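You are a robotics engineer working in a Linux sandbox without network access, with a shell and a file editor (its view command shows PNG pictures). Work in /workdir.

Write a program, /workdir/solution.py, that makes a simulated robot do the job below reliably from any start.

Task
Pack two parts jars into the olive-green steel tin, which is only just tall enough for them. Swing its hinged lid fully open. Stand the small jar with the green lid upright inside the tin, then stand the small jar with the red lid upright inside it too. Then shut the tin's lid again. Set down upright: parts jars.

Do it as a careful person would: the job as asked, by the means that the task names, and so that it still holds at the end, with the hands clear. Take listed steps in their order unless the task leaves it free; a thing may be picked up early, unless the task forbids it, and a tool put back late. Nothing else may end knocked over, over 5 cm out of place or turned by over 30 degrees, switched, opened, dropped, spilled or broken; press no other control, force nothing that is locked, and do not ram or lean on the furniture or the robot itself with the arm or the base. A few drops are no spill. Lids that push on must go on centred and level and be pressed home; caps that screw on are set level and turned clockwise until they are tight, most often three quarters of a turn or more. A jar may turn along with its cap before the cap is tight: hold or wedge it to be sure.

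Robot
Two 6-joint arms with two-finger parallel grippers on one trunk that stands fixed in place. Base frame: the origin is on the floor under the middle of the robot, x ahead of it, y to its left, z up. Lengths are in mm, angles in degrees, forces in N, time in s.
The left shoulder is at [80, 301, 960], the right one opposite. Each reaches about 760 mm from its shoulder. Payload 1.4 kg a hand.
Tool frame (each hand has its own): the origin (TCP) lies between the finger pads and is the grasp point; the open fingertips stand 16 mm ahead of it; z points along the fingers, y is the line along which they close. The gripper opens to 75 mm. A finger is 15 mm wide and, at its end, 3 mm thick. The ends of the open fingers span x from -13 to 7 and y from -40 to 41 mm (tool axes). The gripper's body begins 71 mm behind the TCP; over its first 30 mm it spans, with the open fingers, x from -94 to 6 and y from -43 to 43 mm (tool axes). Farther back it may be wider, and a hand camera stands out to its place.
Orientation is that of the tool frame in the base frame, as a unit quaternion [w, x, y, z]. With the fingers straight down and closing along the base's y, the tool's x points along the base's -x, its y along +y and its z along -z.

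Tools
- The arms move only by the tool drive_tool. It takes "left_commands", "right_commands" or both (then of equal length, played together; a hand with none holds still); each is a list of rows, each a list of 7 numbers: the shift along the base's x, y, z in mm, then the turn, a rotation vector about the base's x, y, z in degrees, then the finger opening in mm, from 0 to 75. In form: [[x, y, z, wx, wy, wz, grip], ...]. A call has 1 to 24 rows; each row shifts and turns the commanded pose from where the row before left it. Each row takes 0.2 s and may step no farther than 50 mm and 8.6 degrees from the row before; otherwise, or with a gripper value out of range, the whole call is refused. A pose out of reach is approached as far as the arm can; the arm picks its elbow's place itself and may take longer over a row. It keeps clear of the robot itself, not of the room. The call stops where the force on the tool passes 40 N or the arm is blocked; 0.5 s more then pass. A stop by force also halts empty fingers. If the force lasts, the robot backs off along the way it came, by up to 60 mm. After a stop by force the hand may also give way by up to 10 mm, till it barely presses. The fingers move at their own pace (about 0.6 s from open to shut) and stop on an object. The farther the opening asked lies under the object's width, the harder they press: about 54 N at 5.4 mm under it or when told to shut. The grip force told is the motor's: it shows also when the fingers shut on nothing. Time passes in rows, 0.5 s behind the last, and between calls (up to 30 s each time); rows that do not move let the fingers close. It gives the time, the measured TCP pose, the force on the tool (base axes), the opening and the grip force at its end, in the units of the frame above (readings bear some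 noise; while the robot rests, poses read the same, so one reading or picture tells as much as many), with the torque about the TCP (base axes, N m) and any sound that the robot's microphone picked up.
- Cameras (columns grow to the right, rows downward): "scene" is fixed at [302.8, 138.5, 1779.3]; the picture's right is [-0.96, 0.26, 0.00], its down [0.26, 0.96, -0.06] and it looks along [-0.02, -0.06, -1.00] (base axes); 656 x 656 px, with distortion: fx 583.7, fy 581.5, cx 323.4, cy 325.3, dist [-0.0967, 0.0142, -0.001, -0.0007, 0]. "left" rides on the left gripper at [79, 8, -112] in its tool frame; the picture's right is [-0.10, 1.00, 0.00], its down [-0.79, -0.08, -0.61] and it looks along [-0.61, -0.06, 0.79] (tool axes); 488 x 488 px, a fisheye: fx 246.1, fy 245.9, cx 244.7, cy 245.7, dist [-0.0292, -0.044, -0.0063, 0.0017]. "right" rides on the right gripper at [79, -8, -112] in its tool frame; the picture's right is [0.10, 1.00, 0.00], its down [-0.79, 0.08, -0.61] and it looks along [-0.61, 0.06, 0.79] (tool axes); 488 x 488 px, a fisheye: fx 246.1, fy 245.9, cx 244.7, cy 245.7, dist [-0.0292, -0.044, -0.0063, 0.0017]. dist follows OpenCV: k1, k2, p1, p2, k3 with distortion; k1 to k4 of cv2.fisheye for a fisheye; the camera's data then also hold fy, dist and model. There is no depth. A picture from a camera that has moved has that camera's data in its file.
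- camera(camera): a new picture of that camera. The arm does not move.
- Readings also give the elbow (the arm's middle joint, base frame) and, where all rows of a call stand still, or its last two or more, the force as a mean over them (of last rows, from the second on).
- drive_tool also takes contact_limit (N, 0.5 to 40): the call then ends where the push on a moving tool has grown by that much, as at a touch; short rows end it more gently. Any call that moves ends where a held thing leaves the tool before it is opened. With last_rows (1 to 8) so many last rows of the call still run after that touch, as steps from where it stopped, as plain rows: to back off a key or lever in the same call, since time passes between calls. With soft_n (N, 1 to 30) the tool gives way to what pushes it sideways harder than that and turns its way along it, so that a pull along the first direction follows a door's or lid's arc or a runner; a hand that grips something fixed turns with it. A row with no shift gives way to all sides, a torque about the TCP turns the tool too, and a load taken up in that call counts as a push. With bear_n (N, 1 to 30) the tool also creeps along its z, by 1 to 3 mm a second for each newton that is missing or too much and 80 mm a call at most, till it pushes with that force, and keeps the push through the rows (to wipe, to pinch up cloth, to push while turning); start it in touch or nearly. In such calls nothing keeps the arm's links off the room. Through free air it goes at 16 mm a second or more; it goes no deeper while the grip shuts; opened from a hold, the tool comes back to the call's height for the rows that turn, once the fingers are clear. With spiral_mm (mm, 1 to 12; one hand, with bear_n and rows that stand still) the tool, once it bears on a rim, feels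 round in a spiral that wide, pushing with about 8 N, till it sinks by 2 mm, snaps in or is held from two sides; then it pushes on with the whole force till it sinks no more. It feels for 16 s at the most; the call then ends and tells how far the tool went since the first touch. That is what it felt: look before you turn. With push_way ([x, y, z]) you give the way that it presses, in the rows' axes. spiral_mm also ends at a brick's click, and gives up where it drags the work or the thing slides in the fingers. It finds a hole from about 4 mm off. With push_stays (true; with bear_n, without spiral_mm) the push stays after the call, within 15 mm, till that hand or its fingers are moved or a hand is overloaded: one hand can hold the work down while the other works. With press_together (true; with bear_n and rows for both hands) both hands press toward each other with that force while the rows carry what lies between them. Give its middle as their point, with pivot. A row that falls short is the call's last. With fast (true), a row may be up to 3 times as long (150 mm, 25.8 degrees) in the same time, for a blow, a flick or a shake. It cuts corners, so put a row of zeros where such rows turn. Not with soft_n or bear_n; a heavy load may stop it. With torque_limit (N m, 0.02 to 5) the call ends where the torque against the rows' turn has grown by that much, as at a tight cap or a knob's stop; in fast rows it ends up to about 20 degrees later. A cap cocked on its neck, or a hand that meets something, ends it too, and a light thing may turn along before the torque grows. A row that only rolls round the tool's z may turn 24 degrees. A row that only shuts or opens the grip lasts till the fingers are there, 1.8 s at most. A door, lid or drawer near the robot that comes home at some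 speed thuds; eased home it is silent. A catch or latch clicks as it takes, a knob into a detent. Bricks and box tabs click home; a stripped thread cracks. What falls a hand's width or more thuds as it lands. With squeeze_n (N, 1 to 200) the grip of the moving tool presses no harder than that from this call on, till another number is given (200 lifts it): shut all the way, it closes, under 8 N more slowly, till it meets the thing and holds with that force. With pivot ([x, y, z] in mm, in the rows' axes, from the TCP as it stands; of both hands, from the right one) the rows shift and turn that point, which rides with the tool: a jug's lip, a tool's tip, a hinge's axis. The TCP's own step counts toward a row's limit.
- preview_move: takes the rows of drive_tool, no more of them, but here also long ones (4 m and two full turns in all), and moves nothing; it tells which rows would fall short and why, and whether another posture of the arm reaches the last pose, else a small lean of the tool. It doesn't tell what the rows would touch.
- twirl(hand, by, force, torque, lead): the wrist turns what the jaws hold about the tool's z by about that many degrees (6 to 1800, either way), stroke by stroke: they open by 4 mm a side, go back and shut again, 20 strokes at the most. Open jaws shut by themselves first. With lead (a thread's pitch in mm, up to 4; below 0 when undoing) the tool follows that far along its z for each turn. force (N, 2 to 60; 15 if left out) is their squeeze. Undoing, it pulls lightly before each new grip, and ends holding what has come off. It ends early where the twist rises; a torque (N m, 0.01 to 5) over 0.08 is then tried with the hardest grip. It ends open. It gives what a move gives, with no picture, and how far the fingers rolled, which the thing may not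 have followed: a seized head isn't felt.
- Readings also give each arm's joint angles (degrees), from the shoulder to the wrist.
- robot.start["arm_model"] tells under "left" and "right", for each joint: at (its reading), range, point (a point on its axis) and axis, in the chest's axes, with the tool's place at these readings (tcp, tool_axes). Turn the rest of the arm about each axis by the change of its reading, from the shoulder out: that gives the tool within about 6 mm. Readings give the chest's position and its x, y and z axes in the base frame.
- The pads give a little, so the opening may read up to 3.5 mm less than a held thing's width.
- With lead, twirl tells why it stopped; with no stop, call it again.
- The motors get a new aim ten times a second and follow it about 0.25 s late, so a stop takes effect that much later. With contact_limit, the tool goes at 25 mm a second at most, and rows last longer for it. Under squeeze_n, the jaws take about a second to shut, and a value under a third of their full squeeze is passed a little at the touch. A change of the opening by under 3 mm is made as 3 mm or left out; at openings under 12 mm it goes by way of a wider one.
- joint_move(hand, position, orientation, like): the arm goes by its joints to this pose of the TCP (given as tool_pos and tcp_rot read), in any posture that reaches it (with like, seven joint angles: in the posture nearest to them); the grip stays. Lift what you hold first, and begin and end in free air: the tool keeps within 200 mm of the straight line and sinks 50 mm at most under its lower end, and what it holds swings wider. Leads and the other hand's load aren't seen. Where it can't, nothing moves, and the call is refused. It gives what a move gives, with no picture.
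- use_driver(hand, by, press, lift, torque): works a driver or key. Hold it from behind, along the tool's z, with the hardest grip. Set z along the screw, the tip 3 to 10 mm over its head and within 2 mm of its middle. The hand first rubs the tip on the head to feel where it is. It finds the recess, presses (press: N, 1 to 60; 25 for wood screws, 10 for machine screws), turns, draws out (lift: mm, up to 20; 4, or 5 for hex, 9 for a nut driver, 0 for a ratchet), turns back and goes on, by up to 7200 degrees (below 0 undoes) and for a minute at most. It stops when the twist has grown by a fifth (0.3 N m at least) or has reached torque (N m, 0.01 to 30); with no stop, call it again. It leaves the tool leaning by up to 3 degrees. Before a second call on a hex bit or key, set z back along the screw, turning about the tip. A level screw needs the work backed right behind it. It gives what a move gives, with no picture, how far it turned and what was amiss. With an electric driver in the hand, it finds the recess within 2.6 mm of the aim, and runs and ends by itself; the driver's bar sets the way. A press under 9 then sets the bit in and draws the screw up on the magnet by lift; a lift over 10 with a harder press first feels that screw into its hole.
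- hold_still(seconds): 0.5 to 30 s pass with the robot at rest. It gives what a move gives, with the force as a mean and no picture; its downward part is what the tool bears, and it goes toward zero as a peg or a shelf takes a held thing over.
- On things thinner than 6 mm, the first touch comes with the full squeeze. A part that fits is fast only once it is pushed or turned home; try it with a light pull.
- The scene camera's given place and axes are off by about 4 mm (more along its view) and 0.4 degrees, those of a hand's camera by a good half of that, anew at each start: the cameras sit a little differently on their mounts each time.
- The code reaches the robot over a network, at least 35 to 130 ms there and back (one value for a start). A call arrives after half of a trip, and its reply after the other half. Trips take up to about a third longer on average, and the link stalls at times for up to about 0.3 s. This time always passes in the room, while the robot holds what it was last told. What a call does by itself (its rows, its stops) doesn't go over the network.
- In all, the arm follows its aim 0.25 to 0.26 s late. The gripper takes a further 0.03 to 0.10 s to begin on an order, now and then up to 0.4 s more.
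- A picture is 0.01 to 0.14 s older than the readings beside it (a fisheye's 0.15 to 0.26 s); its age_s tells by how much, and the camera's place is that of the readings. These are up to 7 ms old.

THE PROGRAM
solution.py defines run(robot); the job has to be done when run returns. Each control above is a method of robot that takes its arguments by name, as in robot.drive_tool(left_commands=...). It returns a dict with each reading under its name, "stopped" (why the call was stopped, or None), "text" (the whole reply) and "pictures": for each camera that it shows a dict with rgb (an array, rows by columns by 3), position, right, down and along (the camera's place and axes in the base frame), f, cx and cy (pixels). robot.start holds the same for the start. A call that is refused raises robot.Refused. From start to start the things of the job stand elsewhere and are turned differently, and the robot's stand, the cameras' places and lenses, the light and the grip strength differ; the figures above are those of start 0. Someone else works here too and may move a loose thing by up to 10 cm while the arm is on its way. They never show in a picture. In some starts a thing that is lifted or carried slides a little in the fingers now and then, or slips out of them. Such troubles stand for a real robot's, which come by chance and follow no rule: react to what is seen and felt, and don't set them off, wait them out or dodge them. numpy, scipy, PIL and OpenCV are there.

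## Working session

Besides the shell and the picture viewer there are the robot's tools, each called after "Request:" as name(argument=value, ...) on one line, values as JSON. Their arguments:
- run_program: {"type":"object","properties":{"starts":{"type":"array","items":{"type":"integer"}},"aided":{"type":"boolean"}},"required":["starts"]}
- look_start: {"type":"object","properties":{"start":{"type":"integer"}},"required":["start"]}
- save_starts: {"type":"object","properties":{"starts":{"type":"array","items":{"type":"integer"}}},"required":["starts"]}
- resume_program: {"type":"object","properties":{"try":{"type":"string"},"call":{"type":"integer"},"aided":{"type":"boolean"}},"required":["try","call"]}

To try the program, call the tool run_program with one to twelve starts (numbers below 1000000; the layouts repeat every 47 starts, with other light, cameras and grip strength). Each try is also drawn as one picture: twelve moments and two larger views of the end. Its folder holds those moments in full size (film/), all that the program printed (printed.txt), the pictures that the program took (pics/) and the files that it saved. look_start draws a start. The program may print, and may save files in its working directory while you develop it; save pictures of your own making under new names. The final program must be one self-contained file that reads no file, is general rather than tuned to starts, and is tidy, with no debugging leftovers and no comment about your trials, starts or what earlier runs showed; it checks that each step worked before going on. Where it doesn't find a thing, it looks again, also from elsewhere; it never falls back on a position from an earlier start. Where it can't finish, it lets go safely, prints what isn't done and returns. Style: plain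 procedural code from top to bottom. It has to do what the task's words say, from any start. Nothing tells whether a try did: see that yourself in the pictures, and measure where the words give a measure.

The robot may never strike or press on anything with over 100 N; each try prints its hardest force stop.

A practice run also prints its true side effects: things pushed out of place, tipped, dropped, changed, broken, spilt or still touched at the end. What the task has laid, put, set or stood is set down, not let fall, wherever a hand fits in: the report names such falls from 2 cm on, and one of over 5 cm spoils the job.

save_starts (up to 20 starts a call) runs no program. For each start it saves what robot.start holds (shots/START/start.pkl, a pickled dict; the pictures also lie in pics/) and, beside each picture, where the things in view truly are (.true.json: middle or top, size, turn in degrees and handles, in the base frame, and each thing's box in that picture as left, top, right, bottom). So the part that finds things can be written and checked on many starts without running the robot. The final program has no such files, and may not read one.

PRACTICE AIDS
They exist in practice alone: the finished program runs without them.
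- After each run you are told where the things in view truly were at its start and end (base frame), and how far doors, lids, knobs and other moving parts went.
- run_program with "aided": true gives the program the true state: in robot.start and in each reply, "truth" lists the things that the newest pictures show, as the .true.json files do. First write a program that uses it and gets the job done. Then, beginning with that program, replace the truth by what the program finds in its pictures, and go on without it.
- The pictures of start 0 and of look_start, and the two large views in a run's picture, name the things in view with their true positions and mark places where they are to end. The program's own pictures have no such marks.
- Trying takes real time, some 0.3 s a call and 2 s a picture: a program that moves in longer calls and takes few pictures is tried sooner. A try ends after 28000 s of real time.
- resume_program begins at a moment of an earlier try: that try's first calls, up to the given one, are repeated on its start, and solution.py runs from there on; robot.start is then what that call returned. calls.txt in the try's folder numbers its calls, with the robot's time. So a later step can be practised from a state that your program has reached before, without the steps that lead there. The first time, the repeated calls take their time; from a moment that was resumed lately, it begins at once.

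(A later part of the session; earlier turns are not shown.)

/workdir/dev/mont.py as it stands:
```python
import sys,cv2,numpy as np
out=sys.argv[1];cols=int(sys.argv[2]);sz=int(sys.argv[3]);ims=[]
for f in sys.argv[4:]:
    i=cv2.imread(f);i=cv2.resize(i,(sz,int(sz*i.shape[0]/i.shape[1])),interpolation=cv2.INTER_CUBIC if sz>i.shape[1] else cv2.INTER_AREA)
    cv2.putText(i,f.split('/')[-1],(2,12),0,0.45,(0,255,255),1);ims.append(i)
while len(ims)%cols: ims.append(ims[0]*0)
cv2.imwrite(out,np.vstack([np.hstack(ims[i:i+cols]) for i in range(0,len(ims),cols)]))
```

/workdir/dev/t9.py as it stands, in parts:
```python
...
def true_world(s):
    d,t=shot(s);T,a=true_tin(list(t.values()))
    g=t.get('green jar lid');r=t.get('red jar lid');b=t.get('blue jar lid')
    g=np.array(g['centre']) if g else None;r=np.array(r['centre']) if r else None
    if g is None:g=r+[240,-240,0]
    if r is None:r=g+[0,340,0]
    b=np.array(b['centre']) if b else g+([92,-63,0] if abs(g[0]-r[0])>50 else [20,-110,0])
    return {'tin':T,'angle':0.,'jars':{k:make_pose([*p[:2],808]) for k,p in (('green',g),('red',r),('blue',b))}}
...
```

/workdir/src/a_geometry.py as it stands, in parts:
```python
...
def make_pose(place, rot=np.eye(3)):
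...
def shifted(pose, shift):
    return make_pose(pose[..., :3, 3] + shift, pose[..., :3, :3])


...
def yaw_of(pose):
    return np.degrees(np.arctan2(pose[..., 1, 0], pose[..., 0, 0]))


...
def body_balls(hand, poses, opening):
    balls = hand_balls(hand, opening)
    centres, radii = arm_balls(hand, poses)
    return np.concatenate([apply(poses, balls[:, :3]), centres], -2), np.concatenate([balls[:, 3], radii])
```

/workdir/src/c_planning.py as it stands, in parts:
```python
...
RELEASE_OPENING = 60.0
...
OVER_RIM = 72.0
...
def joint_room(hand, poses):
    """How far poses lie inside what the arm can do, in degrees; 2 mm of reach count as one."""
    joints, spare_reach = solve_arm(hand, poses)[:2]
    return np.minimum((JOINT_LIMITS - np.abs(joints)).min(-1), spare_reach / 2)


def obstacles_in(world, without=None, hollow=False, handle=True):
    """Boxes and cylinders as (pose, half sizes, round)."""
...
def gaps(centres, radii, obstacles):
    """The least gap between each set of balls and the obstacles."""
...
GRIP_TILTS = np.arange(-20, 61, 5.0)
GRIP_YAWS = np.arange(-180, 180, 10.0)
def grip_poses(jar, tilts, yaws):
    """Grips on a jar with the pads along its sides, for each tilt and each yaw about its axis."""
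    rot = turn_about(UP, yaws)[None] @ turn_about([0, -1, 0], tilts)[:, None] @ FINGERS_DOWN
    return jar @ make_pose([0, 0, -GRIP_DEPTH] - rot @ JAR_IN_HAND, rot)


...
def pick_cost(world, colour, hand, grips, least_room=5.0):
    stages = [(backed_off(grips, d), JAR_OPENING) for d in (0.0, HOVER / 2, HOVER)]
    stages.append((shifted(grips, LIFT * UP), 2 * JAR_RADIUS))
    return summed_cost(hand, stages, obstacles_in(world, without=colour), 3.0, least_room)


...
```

View /workdir/start0/pics/000_scene.png

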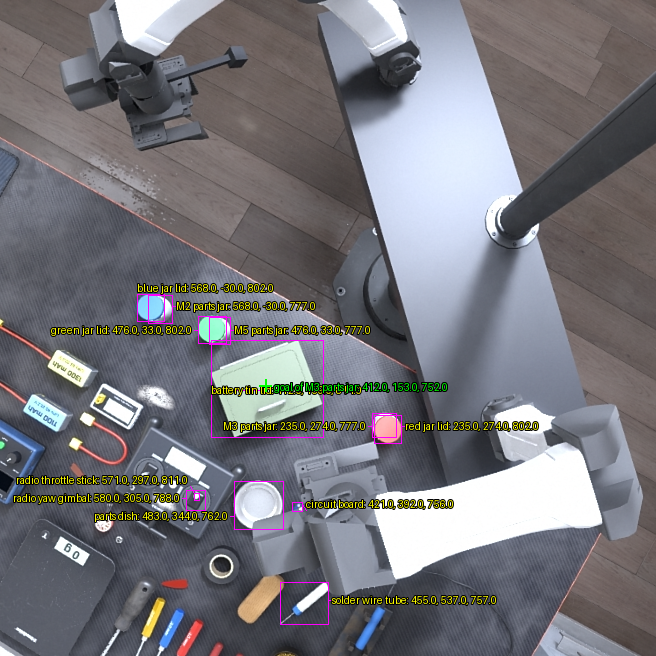

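```bash
cd /workdir && python3 dev/t9.py; ls runs/005_start33 runs/005_start33/film
```

```text
[ 20.  30.  80.  40.  25. -50.]
0 0.5 right ((10, 35), (-90, 5)) | inf inf None None inf None None 0.2 0.1
1 inf None None | 4.0 3.2 right (55, [34.0, 12.0]) 0.8 left (15, [-34.0, -4.0]) 0.1 0.2
2 0.5 right ((15, 30), (85, 5)) | inf inf None None inf None None 0.2 0.0
3 0.5 left ((15, 5), (70, 0)) | 4.1 3.2 right (55, [34.0, 12.0]) 0.9 right (20, [-34.0, -4.0]) 0.2 0.1
4 0.9 left ((0, 25), (90, 50)) | 3.9 3.2 right (55, [34.0, 12.0]) 0.7 left (15, [-34.0, -4.0]) 0.1 0.3
5 inf None None | 3.9 3.2 right (55, [34.0, 12.0]) 0.7 left (10, [-34.0, -4.0]) 0.1 0.2
6 0.6 left ((0, 5), (70, -5)) | inf 0.7 right (15, [-34.0, -4.0]) inf None None 0.2 0.2
7 inf None None | inf 3.3 right (55, [-34.0, 12.0]) inf None None 0.1 0.1
8 0.4 right ((15, 5), (75, 5)) | 3.1 1.7 right (20, [-34.0, -4.0]) 1.5 left (20, [34.0, -4.0]) 0.2 0.2
9 0.3 left ((10, 5), (75, 0)) | inf inf None None 0.9 left (15, [34.0, -4.0]) 0.2 0.1
10 0.9 left ((0, 20), (90, 50)) | 3.9 3.2 right (55, [34.0, 12.0]) 0.7 left (15, [-34.0, -4.0]) 0.1 0.1
11 0.3 right ((5, 5), (85, 20)) | inf inf None None 0.7 right (5, [34.0, -4.0]) 0.2 0.0
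12 0.6 left ((0, 45), (90, 15)) | inf 3.5 right (55, [34.0, 12.0]) inf None None 0.1 0.1
13 0.5 right ((5, 35), (-90, 20)) | 3.1 2.5 right (20, [41.0, -4.0]) 0.7 left (10, [-34.0, -4.0]) 0.2 0.2
14 0.4 right ((5, 5), (70, 0)) | 4.0 3.2 right (55, [34.0, 12.0]) 0.8 right (20, [-34.0, -4.0]) 0.2 0.1
15 1.0 left ((-5, 10), (30, 15)) | inf 1.5 left (20, [-34.0, -4.0]) inf None None 0.2 0.2
16 1.5 right ((-5, 10), (70, 50)) | inf inf None None inf None None 0.2 0.0
17 1.0 right ((0, 20), (-90, 55)) | 4.0 3.2 left (55, [-34.0, 12.0]) 0.8 right (20, [34.0, -4.0]) 0.2 0.3
18 0.6 right ((5, 10), (70, 20)) | inf 3.2 right (55, [-34.0, 12.0]) inf None None 0.2 0.1
19 0.5 left ((0, 10), (70, 15)) | 1.5 0.8 right (15, [-34.0, -4.0]) 0.7 left (5, [34.0, -4.0]) 0.3 0.3
20 0.9 left ((0, 20), (90, 55)) | 3.9 3.2 right (55, [34.0, 12.0]) 0.7 left (10, [-34.0, -4.0]) 0.1 0.2
21 0.4 right ((0, 15), (85, 25)) | 4.3 3.6 right (55, [-34.0, 12.0]) 0.7 left (10, [34.0, -4.0]) 0.2 0.1
22 0.6 right ((0, 30), (-90, 35)) | inf 1.5 right (20, [34.0, -4.0]) inf None None 0.1 0.1
23 1.0 right ((-5, 10), (30, 15)) | 1.5 0.7 right (10, [-34.0, -4.0]) 0.8 right (20, [34.0, -4.0]) 0.2 0.3
24 0.5 left ((5, 10), (70, 10)) | 3.9 3.2 right (55, [34.0, 12.0]) 0.7 left (5, [-34.0, -4.0]) 0.2 0.2
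25 0.7 left ((30, 5), (80, 0)) | inf inf None None inf None None 0.2 0.0
26 0.8 right ((0, 10), (55, 0)) | 1.4 0.7 right (5, [-34.0, -4.0]) 0.7 right (5, [34.0, -4.0]) 0.3 0.2
27 0.5 right ((5, 30), (-90, 20)) | inf inf None None 1.1 right (20, [34.0, -4.0]) 0.1 0.0
28 0.4 right ((0, 25), (-90, 15)) | inf inf None None 1.4 left (20, [34.0, -4.0]) 0.1 0.0
29 0.6 left ((5, 15), (70, 15)) | 3.9 3.2 left (55, [-34.0, 12.0]) 0.7 left (10, [34.0, -4.0]) 0.3 0.2
30 0.5 right ((5, 5), (75, -5)) | 1.4 0.7 right (5, [-34.0, -4.0]) 0.7 right (10, [34.0, -4.0]) 0.2 0.3
31 0.9 right ((0, 15), (-90, 55)) | inf inf None None 0.7 right (5, [34.0, -4.0]) 0.1 0.0
32 0.8 left ((0, 10), (50, 5)) | inf 0.7 right (15, [-34.0, -4.0]) inf None None 0.2 0.2
33 0.4 left ((0, 5), (75, 0)) | 1.7 0.7 right (10, [-34.0, -4.0]) 1.0 left (5, [34.0, -4.0]) 0.2 0.2
34 inf None None | 4.0 3.2 left (55, [34.0, 12.0]) 0.8 left (20, [-34.0, -4.0]) 0.1 0.2
35 0.3 right ((15, 10), (85, 0)) | inf inf None None 0.9 right (20, [34.0, -4.0]) 0.2 0.0
36 1.0 left ((-5, 10), (30, 15)) | inf 0.7 left (10, [-34.0, -4.0]) inf None None 0.1 0.2
37 0.3 right ((5, 15), (85, 15)) | inf inf None None 0.7 left (10, [34.0, -4.0]) 0.2 0.0
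38 0.4 left ((10, 5), (75, 0)) | 3.5 2.8 right (20, [-41.0, -4.0]) 0.7 left (15, [34.0, -4.0]) 0.2 0.1
39 0.5 right ((5, 35), (90, 20)) | inf inf None None inf None None 0.2 0.0
runs/005_start33:
calls.txt
film
film.png
pics
printed.txt
snap001.pkl
snap002.pkl
snap003.pkl
snap004.pkl
snap005.pkl
snap006.pkl
snap007.pkl
snap008.pkl
snap009.pkl
snap010.pkl
snap011.pkl
snap012.pkl
snap013.pkl
snap014.pkl
snap015.pkl
snap016.pkl
snap017.pkl
snap018.pkl
snap019.pkl
snap020.pkl
snap021.pkl
snap022.pkl
snap023.pkl
snap024.pkl
snap025.pkl
snap026.pkl
snap027.pkl
snap028.pkl
snap029.pkl
snap030.pkl
snap031.pkl
snap032.pkl
solution.py

runs/005_start33/film:
00_0s.png
01_11s.png
02_16s.png
03_28s.png
04_33s.png
05_45s.png
06_50s.png
07_56s.png
08_57s.png
09_61s.png
10_64s.png
11_65s.png
```

```bash
cd /workdir && cat > dev/t10.py <<'EOF'
exec(open('dev/t9.py').read().split("if __name__")[0])
s=int(sys.argv[1])
w=true_world(s);w['angle']=100.
print(w['tin'][:3,3],yaw_of(w['tin']),{k:v[:2,3] for k,v in w['jars'].items()})
for hand in HANDS:
    grips=grip_poses(w['jars']['green'],GRIP_TILTS,GRIP_YAWS)
    print(hand,'pick room',joint_room(hand,grips).max(1))
    print(hand,'pick',pick_cost(w,'green',hand,grips).min(1))
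hand='right'
slot=w['tin']@make_pose([34,-4,60])
g=grip_poses(slot,GRIP_TILTS,GRIP_YAWS)
obs=obstacles_in(w,without='green',hollow=True)
np.set_printoptions(precision=0,linewidth=250)
c,r=body_balls(hand,g,RELEASE_OPENING)
ft=np.linalg.norm(c[0,0]-g[0,0,:3,3],axis=1)
print('gaps');print(gaps(c,r+0.035*np.minimum(ft,250),obs).astype(int))
print('room');print(joint_room(hand,g).clip(-9,99).astype(int))
print('room up');print(joint_room(hand,shifted(g,OVER_RIM*UP)).clip(-9,99).astype(int))
EOF
python3 dev/t10.py 9
```

```text
[483.7  37.9 750. ] 72.47443162627712 {'green': array([589., -61.]), 'red': array([349., 179.]), 'blue': array([ 681., -124.])}
left pick room [-13.  -19.5 -22.8 -29.6 -36.3 -45.7 -53.4 -42.8 -32.2 -21.7 -11.3  -1.1   8.7  18.   26.   27.9  28.7]
left pick [inf inf inf inf inf inf inf inf inf inf inf inf inf inf inf 1.6 inf]
right pick room [  0.7   0.1  -2.4  -7.8 -13.3 -18.1 -23.6 -13.1  -2.5   8.1  18.5  28.7  34.6  36.9  38.4  39.   38.8]
right pick [inf inf inf inf inf inf inf inf inf 0.8 0.  0.  0.  0.1 0.2 0.5 inf]
gaps
[[ -4  -9  -8  -8  -6  -6  -7  -8  -8  -8  -8  -8  -7  -7  -8  -8  -8  -6  -8  -6 -14 -16 -22 -26 -37 -40 -36 -35 -36 -40 -39 -31 -22 -18 -22 -17]
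 [ -2  -7  -6  -8  -6  -6  -8  -7  -6  -7  -8  -7  -8  -7  -7  -8  -8  -5  -7  -7 -15 -16 -17 -21 -29 -34 -38 -39 -38 -34 -29 -22 -18 -16 -20 -17]
 [ -1  -3  -6  -9  -7  -7 -12 -15 -17 -16 -14 -10  -9  -7  -7  -9  -7  -6  -6  -6 -13 -18 -15 -15 -18 -23 -26 -27 -26 -23 -19 -19 -22 -18 -18 -16]
 [  0  -1  -5  -6  -6 -16 -23 -25 -24 -24 -25 -22 -15  -6  -6  -7  -5  -6  -4  -6 -14 -15 -18 -17 -18 -15 -15 -17 -16 -21 -21 -19 -18 -21 -16 -14]
 [  1   0  -2  -3  -3 -15 -22 -17 -17 -17 -17 -22 -26 -16  -5  -7  -3  -3  -1  -5 -13 -17 -17 -19 -18 -21 -17 -16 -20 -21 -18 -20 -17 -20 -19 -12]
 [  2   2   0   0   0  -8 -14 -14 -16 -16 -14 -14 -20 -25 -12  -6  -2   0   2  -4 -11 -17 -22 -18 -20 -22 -21 -21 -21 -22 -20 -18 -22 -17 -16  -9]
 [  2   0   0   0   0  -6 -16 -12 -15 -15 -16 -20 -20 -22 -19  -5  -1   0   2  -3 -12 -17 -17 -21 -23 -22 -20 -18 -20 -22 -23 -21 -17 -17 -17  -7]
 [  2   0  -1  -1   0  -6 -17 -12 -14 -14 -12 -15 -15 -14 -26  -9  -1   0   2  -3 -11 -17 -17 -17 -15 -17 -17 -13 -17 -17 -15 -17 -17 -17 -14  -5]
 [  2  -1  -3  -4  -3  -5 -16 -13 -12 -13 -15 -16 -13 -14 -22 -14  -3  -1   2  -1 -10 -16 -16 -17 -17 -17 -12  -5 -12 -17 -17 -17 -16 -16 -10  -3]
 [  1  -2  -5  -7  -7  -5 -14 -15 -12 -12 -13 -16 -13 -14 -16 -15  -5  -2   1   0  -7 -11 -13 -14 -12  -9  -3  -5  -6  -9 -12 -14 -13 -11  -7   0]
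 [  1  -4  -8 -10 -10  -9 -12 -16 -13 -12 -13 -17 -14 -15 -14 -10  -8  -4   1   1  -3  -6  -7  -7  -4  -3  -2  -5  -7  -8  -7  -7  -7  -6  -3   1]
 [  0  -5 -10 -13 -14 -13 -13 -17 -14 -12 -14 -17 -14 -15 -15 -13 -10  -5   0   1   0  -1  -1   0  -2  -3  -2  -5  -7  -8  -8  -7  -4  -1   0   1]
 [  0  -6 -12 -15 -15 -15 -15 -19 -21 -22 -21 -19 -15 -15 -15 -15 -12  -6   0   0  -1  -1  -1   0  -1  -2  -2  -5  -7  -8  -8  -7  -5  -3  -1   0]
 [  0  -8 -14 -14 -15 -18 -25 -30 -33 -34 -33 -30 -25 -19 -15 -14 -14  -8   0  -1  -3  -4  -3  -2  -1  -2  -2  -5  -8  -8  -8  -8  -6  -5  -4  -1]
 [ -6  -9 -16 -14 -19 -23 -35 -40 -36 -35 -36 -40 -35 -27 -26 -14 -16  -9  -1  -2  -4  -5  -5  -4  -1  -1  -3  -7  -8  -8  -7  -8  -9 -10  -9  -6]
 [-16 -12 -15 -16 -21 -20 -33 -31 -34 -35 -34 -31 -36 -36 -37 -22 -15 -11  -2  -3  -5  -6  -7  -5  -4  -4  -3  -8  -8  -7  -7 -12 -18 -19 -18 -16]
 [-27 -23 -23 -19 -17 -26 -34 -39 -36 -35 -36 -39 -34 -36 -36 -30 -15 -12  -3  -6  -7  -7  -7  -6  -7  -7  -4  -8  -8  -8  -8 -18 -26 -28 -27 -26]]
room
[[-9 -9 -2  3 -6 -9 -9 -9 -9 -9 -9 -9 -9 -9 -9 -9 -9 -9 -9 -9 -9 -9 -9 -9 -9 -9 -2  3 -8 -9 -9 -9 -9 -9 -9 -9]
 [-9 -9 -3  0 -8 -9 -9 -9 -9 -9 -9 -9 -9 -9 -9 -9 -9 -9 -9 -9 -9 -9 -9 -9 -9 -9 -4  2 -8 -9 -9 -9 -9 -9 -9 -9]
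 [-9 -9 -4 -3 -9 -9 -9 -9 -9 -9 -9 -9 -9 -9 -9 -9 -9 -9 -9 -9 -9 -9 -9 -9 -9 -9 -7  0 -9 -9 -9 -9 -9 -9 -9 -9]
 [-9 -9 -5 -7 -9 -9 -9 -9 -9 -9 -9 -9 -9 -9 -9 -9 -9 -9 -9 -9 -9 -9 -9 -9 -9 -9 -9 -5 -9 -9 -9 -9 -9 -9 -9 -9]
 [-9 -9 -9 -9 -9 -9 -9 -9 -9 -9 -9 -9 -9 -9 -9 -9 -9 -9 -9 -9 -9 -9 -9 -9 -9 -9 -9 -9 -9 -9 -9 -9 -9 -9 -9 -9]
 [-9 -9 -9 -9 -9 -9 -9 -9 -9 -9 -9 -9 -9 -9 -9 -9 -9 -9 -9 -9 -9 -9 -9 -9 -9 -9 -9 -9 -9 -9 -9 -9 -9 -9 -9 -9]
 [-9 -9 -9 -9 -9 -9 -9 -9 -9 -9 -9 -9 -9 -9 -9 -9 -9 -9 -9 -9 -9 -9 -9 -9 -9 -9 -9 -9 -9 -9 -9 -9 -9 -9 -9 -9]
 [-9 -9 -9 -9 -9 -9 -9 -9 -9 -9 -9 -9 -9 -9 -9 -9 -9 -9 -9 -9 -9 -9 -9 -9 -9 -9 -9 -9 -9 -9 -9 -9 -9 -9 -9 -9]
 [-9 -9 -9 -9 -9 -9 -9 -9 -9 -9 -6 -3 -1  0  1  1  0  0 -2 -4 -7 -9 -9 -9 -9 -9 -9 -9 -9 -9 -9 -9 -9 -9 -9 -9]
 [-9 -9 -9 -9 -9 -9 -9 -9 -9 -3  0  4  8 10 11 11 11  9  6  3 -1 -6 -9 -9 -9 -9 -9 -9 -9 -9 -9 -9 -9 -9 -9 -9]
 [-9 -9 -9 -9 -9 -9 -9 -9 -5  1  7 13 17 20 21 22 21 19 15 10  4 -2 -9 -9 -9 -9 -9 -9 -9 -9 -9 -9 -9 -9 -9 -9]
 [-9 -9 -9 -9 -9 -9 -9 -9 -2  6 14 21 26 30 32 32 31 28 24 18 10  2 -7 -9 -9 -9 -9 -9 -9 -9 -9 -9 -9 -9 -9 -9]
 [-9 -9 -9 -9 -9 -9 -9 -9  0 11 20 28 33 35 36 36 36 34 32 25 16  6 -5 -9 -9 -9 -9 -9 -9 -9 -9 -9 -9 -9 -9 -9]
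 [-9 -9 -9 -9 -9 -9 -9 -9  2 15 27 33 36 37 38 38 38 37 34 31 21  9 -3 -9 -9 -9 -9 -9 -9 -9 -9 -9 -9 -9 -9 -9]
 [-9 -9 -9 -9 -9 -9 -9 -9  5 20 31 34 37 39 39 40 39 38 36 33 27 13 -2 -9 -9 -9 -9 -9 -9 -9 -9 -9 -9 -9 -9 -9]
 [-9 -9 -9 -9 -9 -9 -9 -9  7 24 31 35 38 39 40 40 40 38 37 34 29 16 -1 -9 -9 -9 -9 -9 -9 -9 -9 -9 -9 -9 -9 -9]
 [-9 -9 -9 -9 -9 -9 -9 -9  9 26 32 35 37 39 40 40 39 38 37 34 30 20  0 -9 -9 -9 -9 -9 -9 -9 -9 -9 -9 -9 -9 -9]]
room up
[[-9 -9 -2 -2 -9 -9 -9 -9 -9 -9 -9 -9 -9 -9 -9 -9 -9 -9 -9 -9 -9 -9 -9 -9 -9 -9 -8  1 -8 -9 -9 -9 -9 -9 -9 -9]
 [-9 -9 -3 -6 -9 -9 -9 -9 -9 -9 -9 -9 -9 -9 -9 -9 -9 -9 -9 -9 -9 -9 -9 -9 -9 -9 -9 -2 -8 -9 -9 -9 -9 -9 -9 -9]
 [-9 -9 -4 -9 -9 -9 -9 -9 -9 -9 -9 -9 -9 -9 -9 -9 -9 -9 -9 -9 -9 -9 -9 -9 -9 -9 -9 -7 -9 -9 -9 -9 -9 -9 -9 -9]
 [-9 -9 -9 -9 -9 -9 -9 -9 -9 -9 -9 -9 -9 -9 -9 -9 -9 -9 -9 -9 -9 -9 -9 -9 -9 -9 -9 -9 -9 -9 -9 -9 -9 -9 -9 -9]
 [-9 -9 -9 -9 -9 -9 -9 -9 -9 -9 -9 -9 -9 -9 -9 -9 -9 -9 -9 -9 -9 -9 -9 -9 -9 -9 -9 -9 -9 -9 -9 -9 -9 -9 -9 -9]
 [-9 -9 -9 -9 -9 -9 -9 -9 -9 -9 -9 -9 -9 -9 -9 -9 -9 -9 -9 -9 -9 -9 -9 -9 -9 -9 -9 -9 -9 -9 -9 -9 -9 -9 -9 -9]
 [-9 -9 -9 -9 -9 -9 -9 -9 -9 -9 -9 -9 -9 -9 -9 -9 -9 -9 -9 -9 -9 -9 -9 -9 -9 -9 -9 -9 -9 -9 -9 -9 -9 -9 -9 -9]
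 [-9 -9 -9 -9 -9 -9 -9 -9 -9 -9 -9 -9 -9 -9 -9 -9 -9 -9 -9 -9 -9 -9 -9 -9 -9 -9 -9 -9 -9 -9 -9 -9 -9 -9 -9 -9]
 [-9 -9 -9 -9 -9 -9 -9 -9 -9 -9 -9 -9 -8 -7 -6 -6 -6 -8 -9 -9 -9 -9 -9 -9 -9 -9 -9 -9 -9 -9 -9 -9 -9 -9 -9 -9]
 [-9 -9 -9 -9 -9 -9 -9 -9 -9 -9 -6 -2  0  2  3  4  3  1  0 -4 -8 -9 -9 -9 -9 -9 -9 -9 -9 -9 -9 -9 -9 -9 -9 -9]
 [-9 -9 -9 -9 -9 -9 -9 -9 -9 -6  0  5  9 12 14 14 13 11  7  3 -2 -9 -9 -9 -9 -9 -9 -9 -9 -9 -9 -9 -9 -9 -9 -9]
 [-9 -9 -9 -9 -9 -9 -9 -9 -9  0  7 13 19 22 24 25 24 21 16 10  3 -5 -9 -9 -9 -9 -9 -9 -9 -9 -9 -9 -9 -9 -9 -9]
 [-9 -9 -9 -9 -9 -9 -9 -9 -6  4 13 22 28 32 35 35 34 30 25 18  9  0 -9 -9 -9 -9 -9 -9 -9 -9 -9 -9 -9 -9 -9 -9]
 [-9 -9 -9 -9 -9 -9 -9 -9 -3  9 20 30 37 42 45 45 44 40 34 25 15  3 -9 -9 -9 -9 -9 -9 -9 -9 -9 -9 -9 -9 -9 -9]
 [-9 -9 -9 -9 -9 -9 -9 -9  0 14 27 37 45 47 48 48 47 46 42 33 21  7 -8 -9 -9 -9 -9 -9 -9 -9 -9 -9 -9 -9 -9 -9]
 [-9 -9 -9 -9 -9 -9 -9 -9  2 19 34 43 46 48 49 50 49 47 45 40 27 11 -6 -9 -9 -9 -9 -9 -9 -9 -9 -9 -9 -9 -9 -9]
 [-9 -9 -9 -9 -9 -9 -9 -9  5 24 40 44 47 49 50 50 50 48 46 42 33 15 -4 -9 -9 -9 -9 -9 -9 -9 -9 -9 -9 -9 -9 -9]]
```

```bash
cd /workdir && python3 dev/mont.py dev/h.png 3 520 runs/005_start33/film/04_33s.png runs/005_start33/film/07_56s.png runs/005_start33/film/09_61s.png runs/005_start33/film/11_65s.png start0/pics/000_left.png start0/pics/000_right.png; ls runs/005_start33/pics | head -50
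```

```text
000_left.json
000_left.png
000_right.json
000_right.png
000_scene.json
000_scene.png
012_left.json
012_left.png
014_left.json
014_left.png
017_left.json
017_left.png
019_left.json
019_left.png
023_left.json
023_left.png
025_left.json
025_left.png
028_left.json
028_left.png
031_left.json
031_left.png
034_left.json
034_left.png
037_left.json
037_left.png
040_left.json
040_left.png
042_left.json
042_left.png
046_left.json
046_left.png
048_left.json
048_left.png
052_left.json
052_left.png
054_left.json
054_left.png
056_left.json
056_left.png
057_scene.json
057_scene.png
059_left.json
059_left.png
060_scene.json
060_scene.png
062_right.json
062_right.png
063_scene.json
063_scene.pngTraceback (most recent call last):
  File "/workdir/dev/mont.py", line 7, in <module>
    cv2.imwrite(out,np.vstack([np.hstack(ims[i:i+cols]) for i in range(0,len(ims),cols)]))
                               ~~~~~~~~~^^^^^^^^^^^^^^^
    return _nx.concatenate(arrs, 1, dtype=dtype, casting=casting)
           ~~~~~~~~~~~~~~~^^^^^^^^^^^^^^^^^^^^^^^^^^^^^^^^^^^^^^^
ValueError: all the input array dimensions except for the concatenation axis must match exactly, but along dimension 0, the array at index 0 has size 325 and the array at index 1 has size 520
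```

```bash
cd /workdir && cat dev/mont.py; python3 -c "
import cv2
for f in ['runs/005_start33/film/04_33s.png','runs/005_start33/film.png','start0/pics/000_left.png']: print(cv2.imread(f).shape)
"; python3 dev/mont.py dev/h.png 2 800 runs/005_start33/film/01_11s.png runs/005_start33/film/07_56s.png runs/005_start33/film/09_61s.png runs/005_start33/film/11_65s.png
```

```text
import sys,cv2,numpy as np
out=sys.argv[1];cols=int(sys.argv[2]);sz=int(sys.argv[3]);ims=[]
for f in sys.argv[4:]:
    i=cv2.imread(f);i=cv2.resize(i,(sz,int(sz*i.shape[0]/i.shape[1])),interpolation=cv2.INTER_CUBIC if sz>i.shape[1] else cv2.INTER_AREA)
    cv2.putText(i,f.split('/')[-1],(2,12),0,0.45,(0,255,255),1);ims.append(i)
while len(ims)%cols: ims.append(ims[0]*0)
cv2.imwrite(out,np.vstack([np.hstack(ims[i:i+cols]) for i in range(0,len(ims),cols)]))
(400, 640, 3)
(1000, 1280, 3)
(488, 488, 3)
```

View /workdir/dev/h.png

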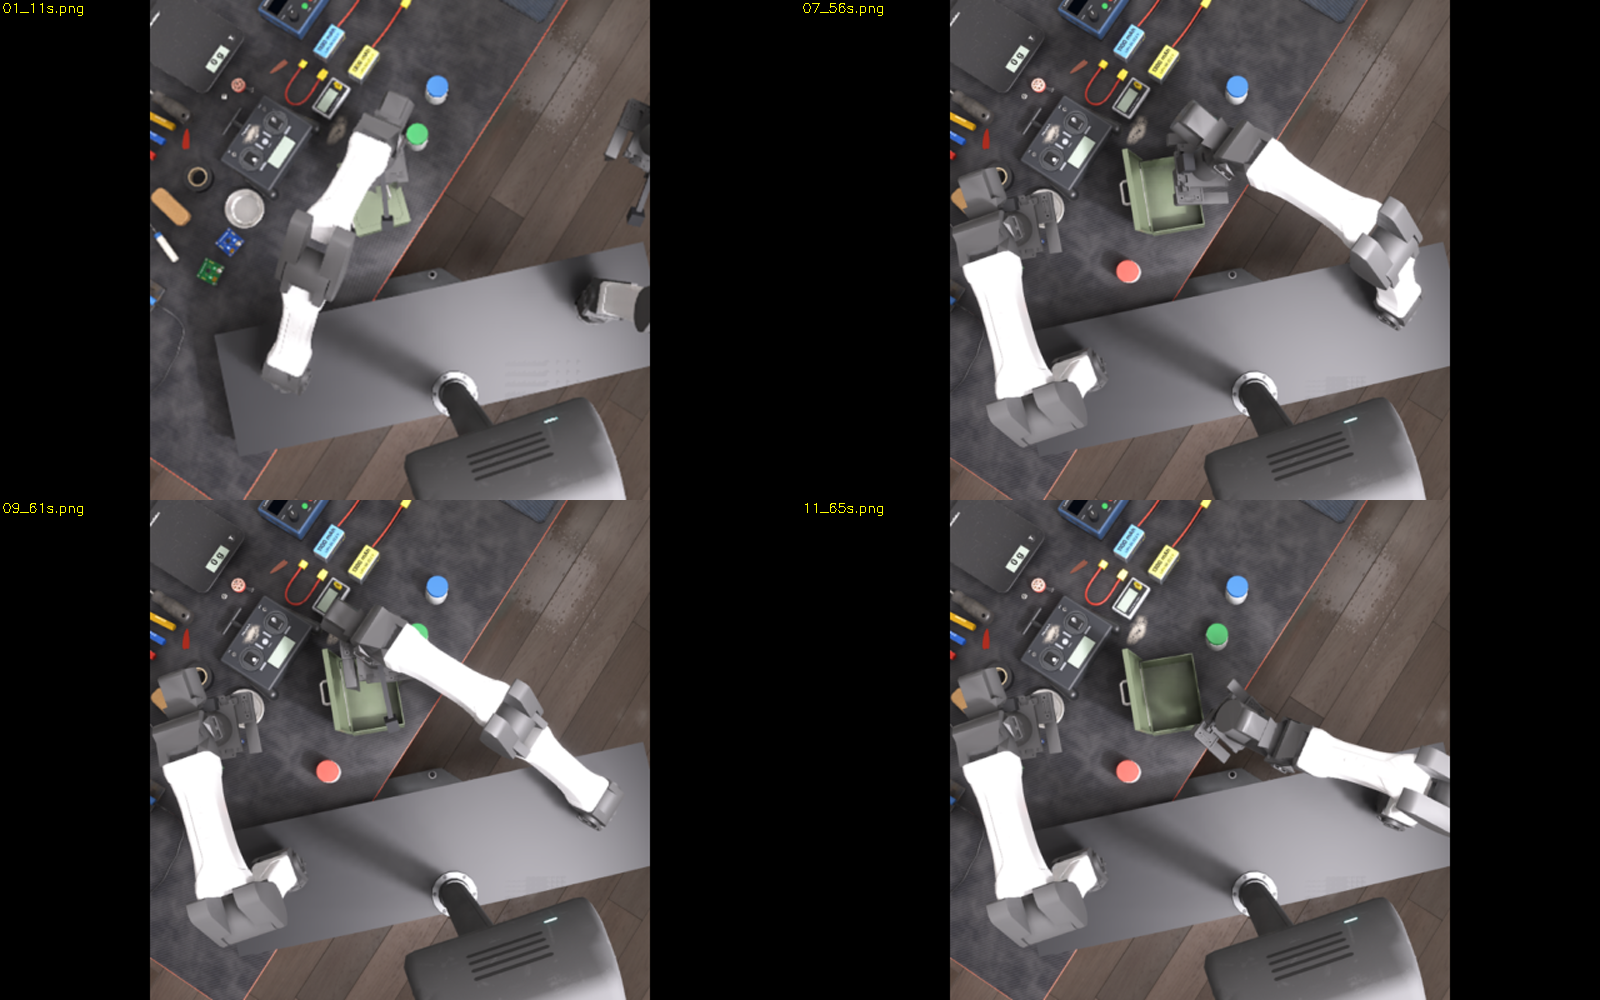

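View /workdir/runs/005_start33/pics/062_right.png

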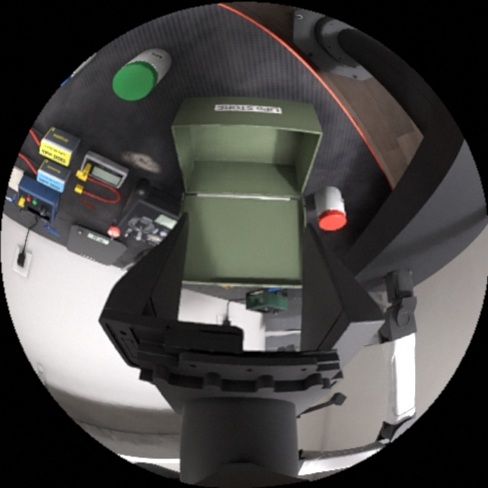

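```bash
cd /workdir && python3 dev/mont.py dev/h.png 2 656 shots/1/pics/000_scene.png shots/5/pics/000_scene.png shots/7/pics/000_scene.png shots/34/pics/000_scene.png; cat > dev/t11.py <<'EOF'
exec(open('dev/t9.py').read().split("if __name__")[0])
for s in range(40):
    w=true_world(s)
    print(s,w['tin'][:2,3],round(yaw_of(w['tin'])),{k:v[:2,3].tolist() for k,v in w['jars'].items()})
EOF
python3 dev/t11.py
```

```text
0 [412.4 153.4] -175 {'green': [476.0, 33.0], 'red': [235.0, 274.0], 'blue': [568.0, -30.0]}
1 [550.2  72.4] -53 {'green': [636.0, -85.0], 'red': [396.0, 156.0], 'blue': [728.0, -148.0]}
2 [573.7 -43.1] 77 {'green': [610.0, -190.0], 'red': [610.0, 150.0], 'blue': [630.0, -300.0]}
3 [447.2 -24.9] 51 {'green': [621.0, -100.0], 'red': [380.0, 140.0], 'blue': [713.0, -163.0]}
4 [499.1 -11.2] -39 {'green': [559.0, -191.0], 'red': [319.0, 49.0], 'blue': [651.0, -255.0]}
5 [426.1  21.8] -78 {'green': [516.0, -77.0], 'red': [275.0, 163.0], 'blue': [607.0, -140.0]}
6 [372.9 128.8] 39 {'green': [495.0, -56.0], 'red': [254.0, 184.0], 'blue': [587.0, -119.0]}
7 [532.9  49.8] -100 {'green': [641.0, -80.0], 'red': [401.0, 161.0], 'blue': [733.0, -143.0]}
8 [502.9 -41.8] 106 {'green': [556.0, -188.0], 'red': [315.0, 52.0], 'blue': [648.0, -251.0]}
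9 [483.7  37.9] 72 {'green': [589.0, -61.0], 'red': [349.0, 179.0], 'blue': [681.0, -124.0]}
10 [500.9  10.2] -37 {'green': [682.0, -38.0], 'red': [442.0, 202.0], 'blue': [774.0, -101.0]}
11 [461.  -81.8] 172 {'green': [637.0, -198.0], 'red': [397.0, 42.0], 'blue': [729.0, -261.0]}
12 [530.  -68.4] -4 {'green': [683.0, -108.0], 'red': [443.0, 132.0], 'blue': [775.0, -171.0]}
13 [450.1 122.9] -161 {'green': [545.0, -36.0], 'red': [305.0, 204.0], 'blue': [637.0, -99.0]}
14 [459.7 -80.2] 60 {'green': [619.0, -102.0], 'red': [378.0, 138.0], 'blue': [711.0, -165.0]}
15 [340.9 105.8] -32 {'green': [521.0, -12.0], 'red': [281.0, 229.0], 'blue': [613.0, -75.0]}
16 [367.  69.] -112 {'green': [459.0, -20.0], 'red': [218.0, 220.0], 'blue': [551.0, -84.0]}
17 [366.2 130.1] -117 {'green': [490.0, -52.0], 'red': [250.0, 189.0], 'blue': [582.0, -115.0]}
18 [433.9  11. ] -151 {'green': [639.0, -83.0], 'red': [398.0, 158.0], 'blue': [731.0, -146.0]}
19 [425.9  -0.7] 125 {'green': [519.0, -80.0], 'red': [279.0, 160.0], 'blue': [611.0, -144.0]}
20 [491.   27.2] -35 {'green': [592.0, -129.0], 'red': [351.0, 111.0], 'blue': [684.0, -192.0]}
21 [440.7   5.2] -171 {'green': [536.0, -97.0], 'red': [296.0, 143.0], 'blue': [628.0, -161.0]}
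22 [537.1   4.2] -160 {'green': [597.0, -158.0], 'red': [356.0, 82.0], 'blue': [689.0, -221.0]}
23 [ 281.  -131.8] 139 {'green': [260.0, -343.0], 'red': [260.0, -3.0], 'blue': [280.0, -453.0]}
24 [445.    6.6] -16 {'green': [580.0, -70.0], 'red': [339.0, 170.0], 'blue': [672.0, -133.0]}
25 [586.8  47.1] 59 {'green': [610.0, -162.0], 'red': [610.0, 178.0], 'blue': [630.0, -272.0]}
26 [403.1 -35.3] 134 {'green': [530.0, -191.0], 'red': [290.0, 50.0], 'blue': [622.0, -254.0]}
27 [ 603.2 -152.1] 168 {'green': [656.0, -288.0], 'red': [416.0, -48.0], 'blue': [748.0, -351.0]}
28 [515.4 -37. ] 177 {'green': [691.0, -100.0], 'red': [451.0, 140.0], 'blue': [783.0, -163.0]}
29 [505.2  63.4] 134 {'green': [543.0, -178.0], 'red': [303.0, 62.0], 'blue': [635.0, -241.0]}
30 [455. -83.] 105 {'green': [530.0, -191.0], 'red': [289.0, 49.0], 'blue': [622.0, -255.0]}
31 [ 530.3 -183.7] -163 {'green': [672.0, -304.0], 'red': [431.0, -64.0], 'blue': [764.0, -367.0]}
32 [384.2  57.4] 44 {'green': [526.0, -87.0], 'red': [286.0, 153.0], 'blue': [618.0, -150.0]}
33 [380.2  71.1] 3 {'green': [483.0, -45.0], 'red': [243.0, 196.0], 'blue': [575.0, -108.0]}
34 [518.2  81.9] -84 {'green': [603.0, -94.0], 'red': [363.0, 147.0], 'blue': [695.0, -157.0]}
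35 [ 541.8 -101.8] 143 {'green': [624.0, -185.0], 'red': [383.0, 55.0], 'blue': [716.0, -248.0]}
36 [375.5 170. ] -22 {'green': [449.0, -11.0], 'red': [209.0, 230.0], 'blue': [541.0, -74.0]}
37 [467.3 -17. ] 179 {'green': [673.0, -48.0], 'red': [433.0, 193.0], 'blue': [765.0, -111.0]}
38 [487.9  91.9] 52 {'green': [564.0, -54.0], 'red': [323.0, 186.0], 'blue': [656.0, -118.0]}
39 [572.2 -31.6] 58 {'green': [647.0, -208.0], 'red': [407.0, 32.0], 'blue': [739.0, -271.0]}
```

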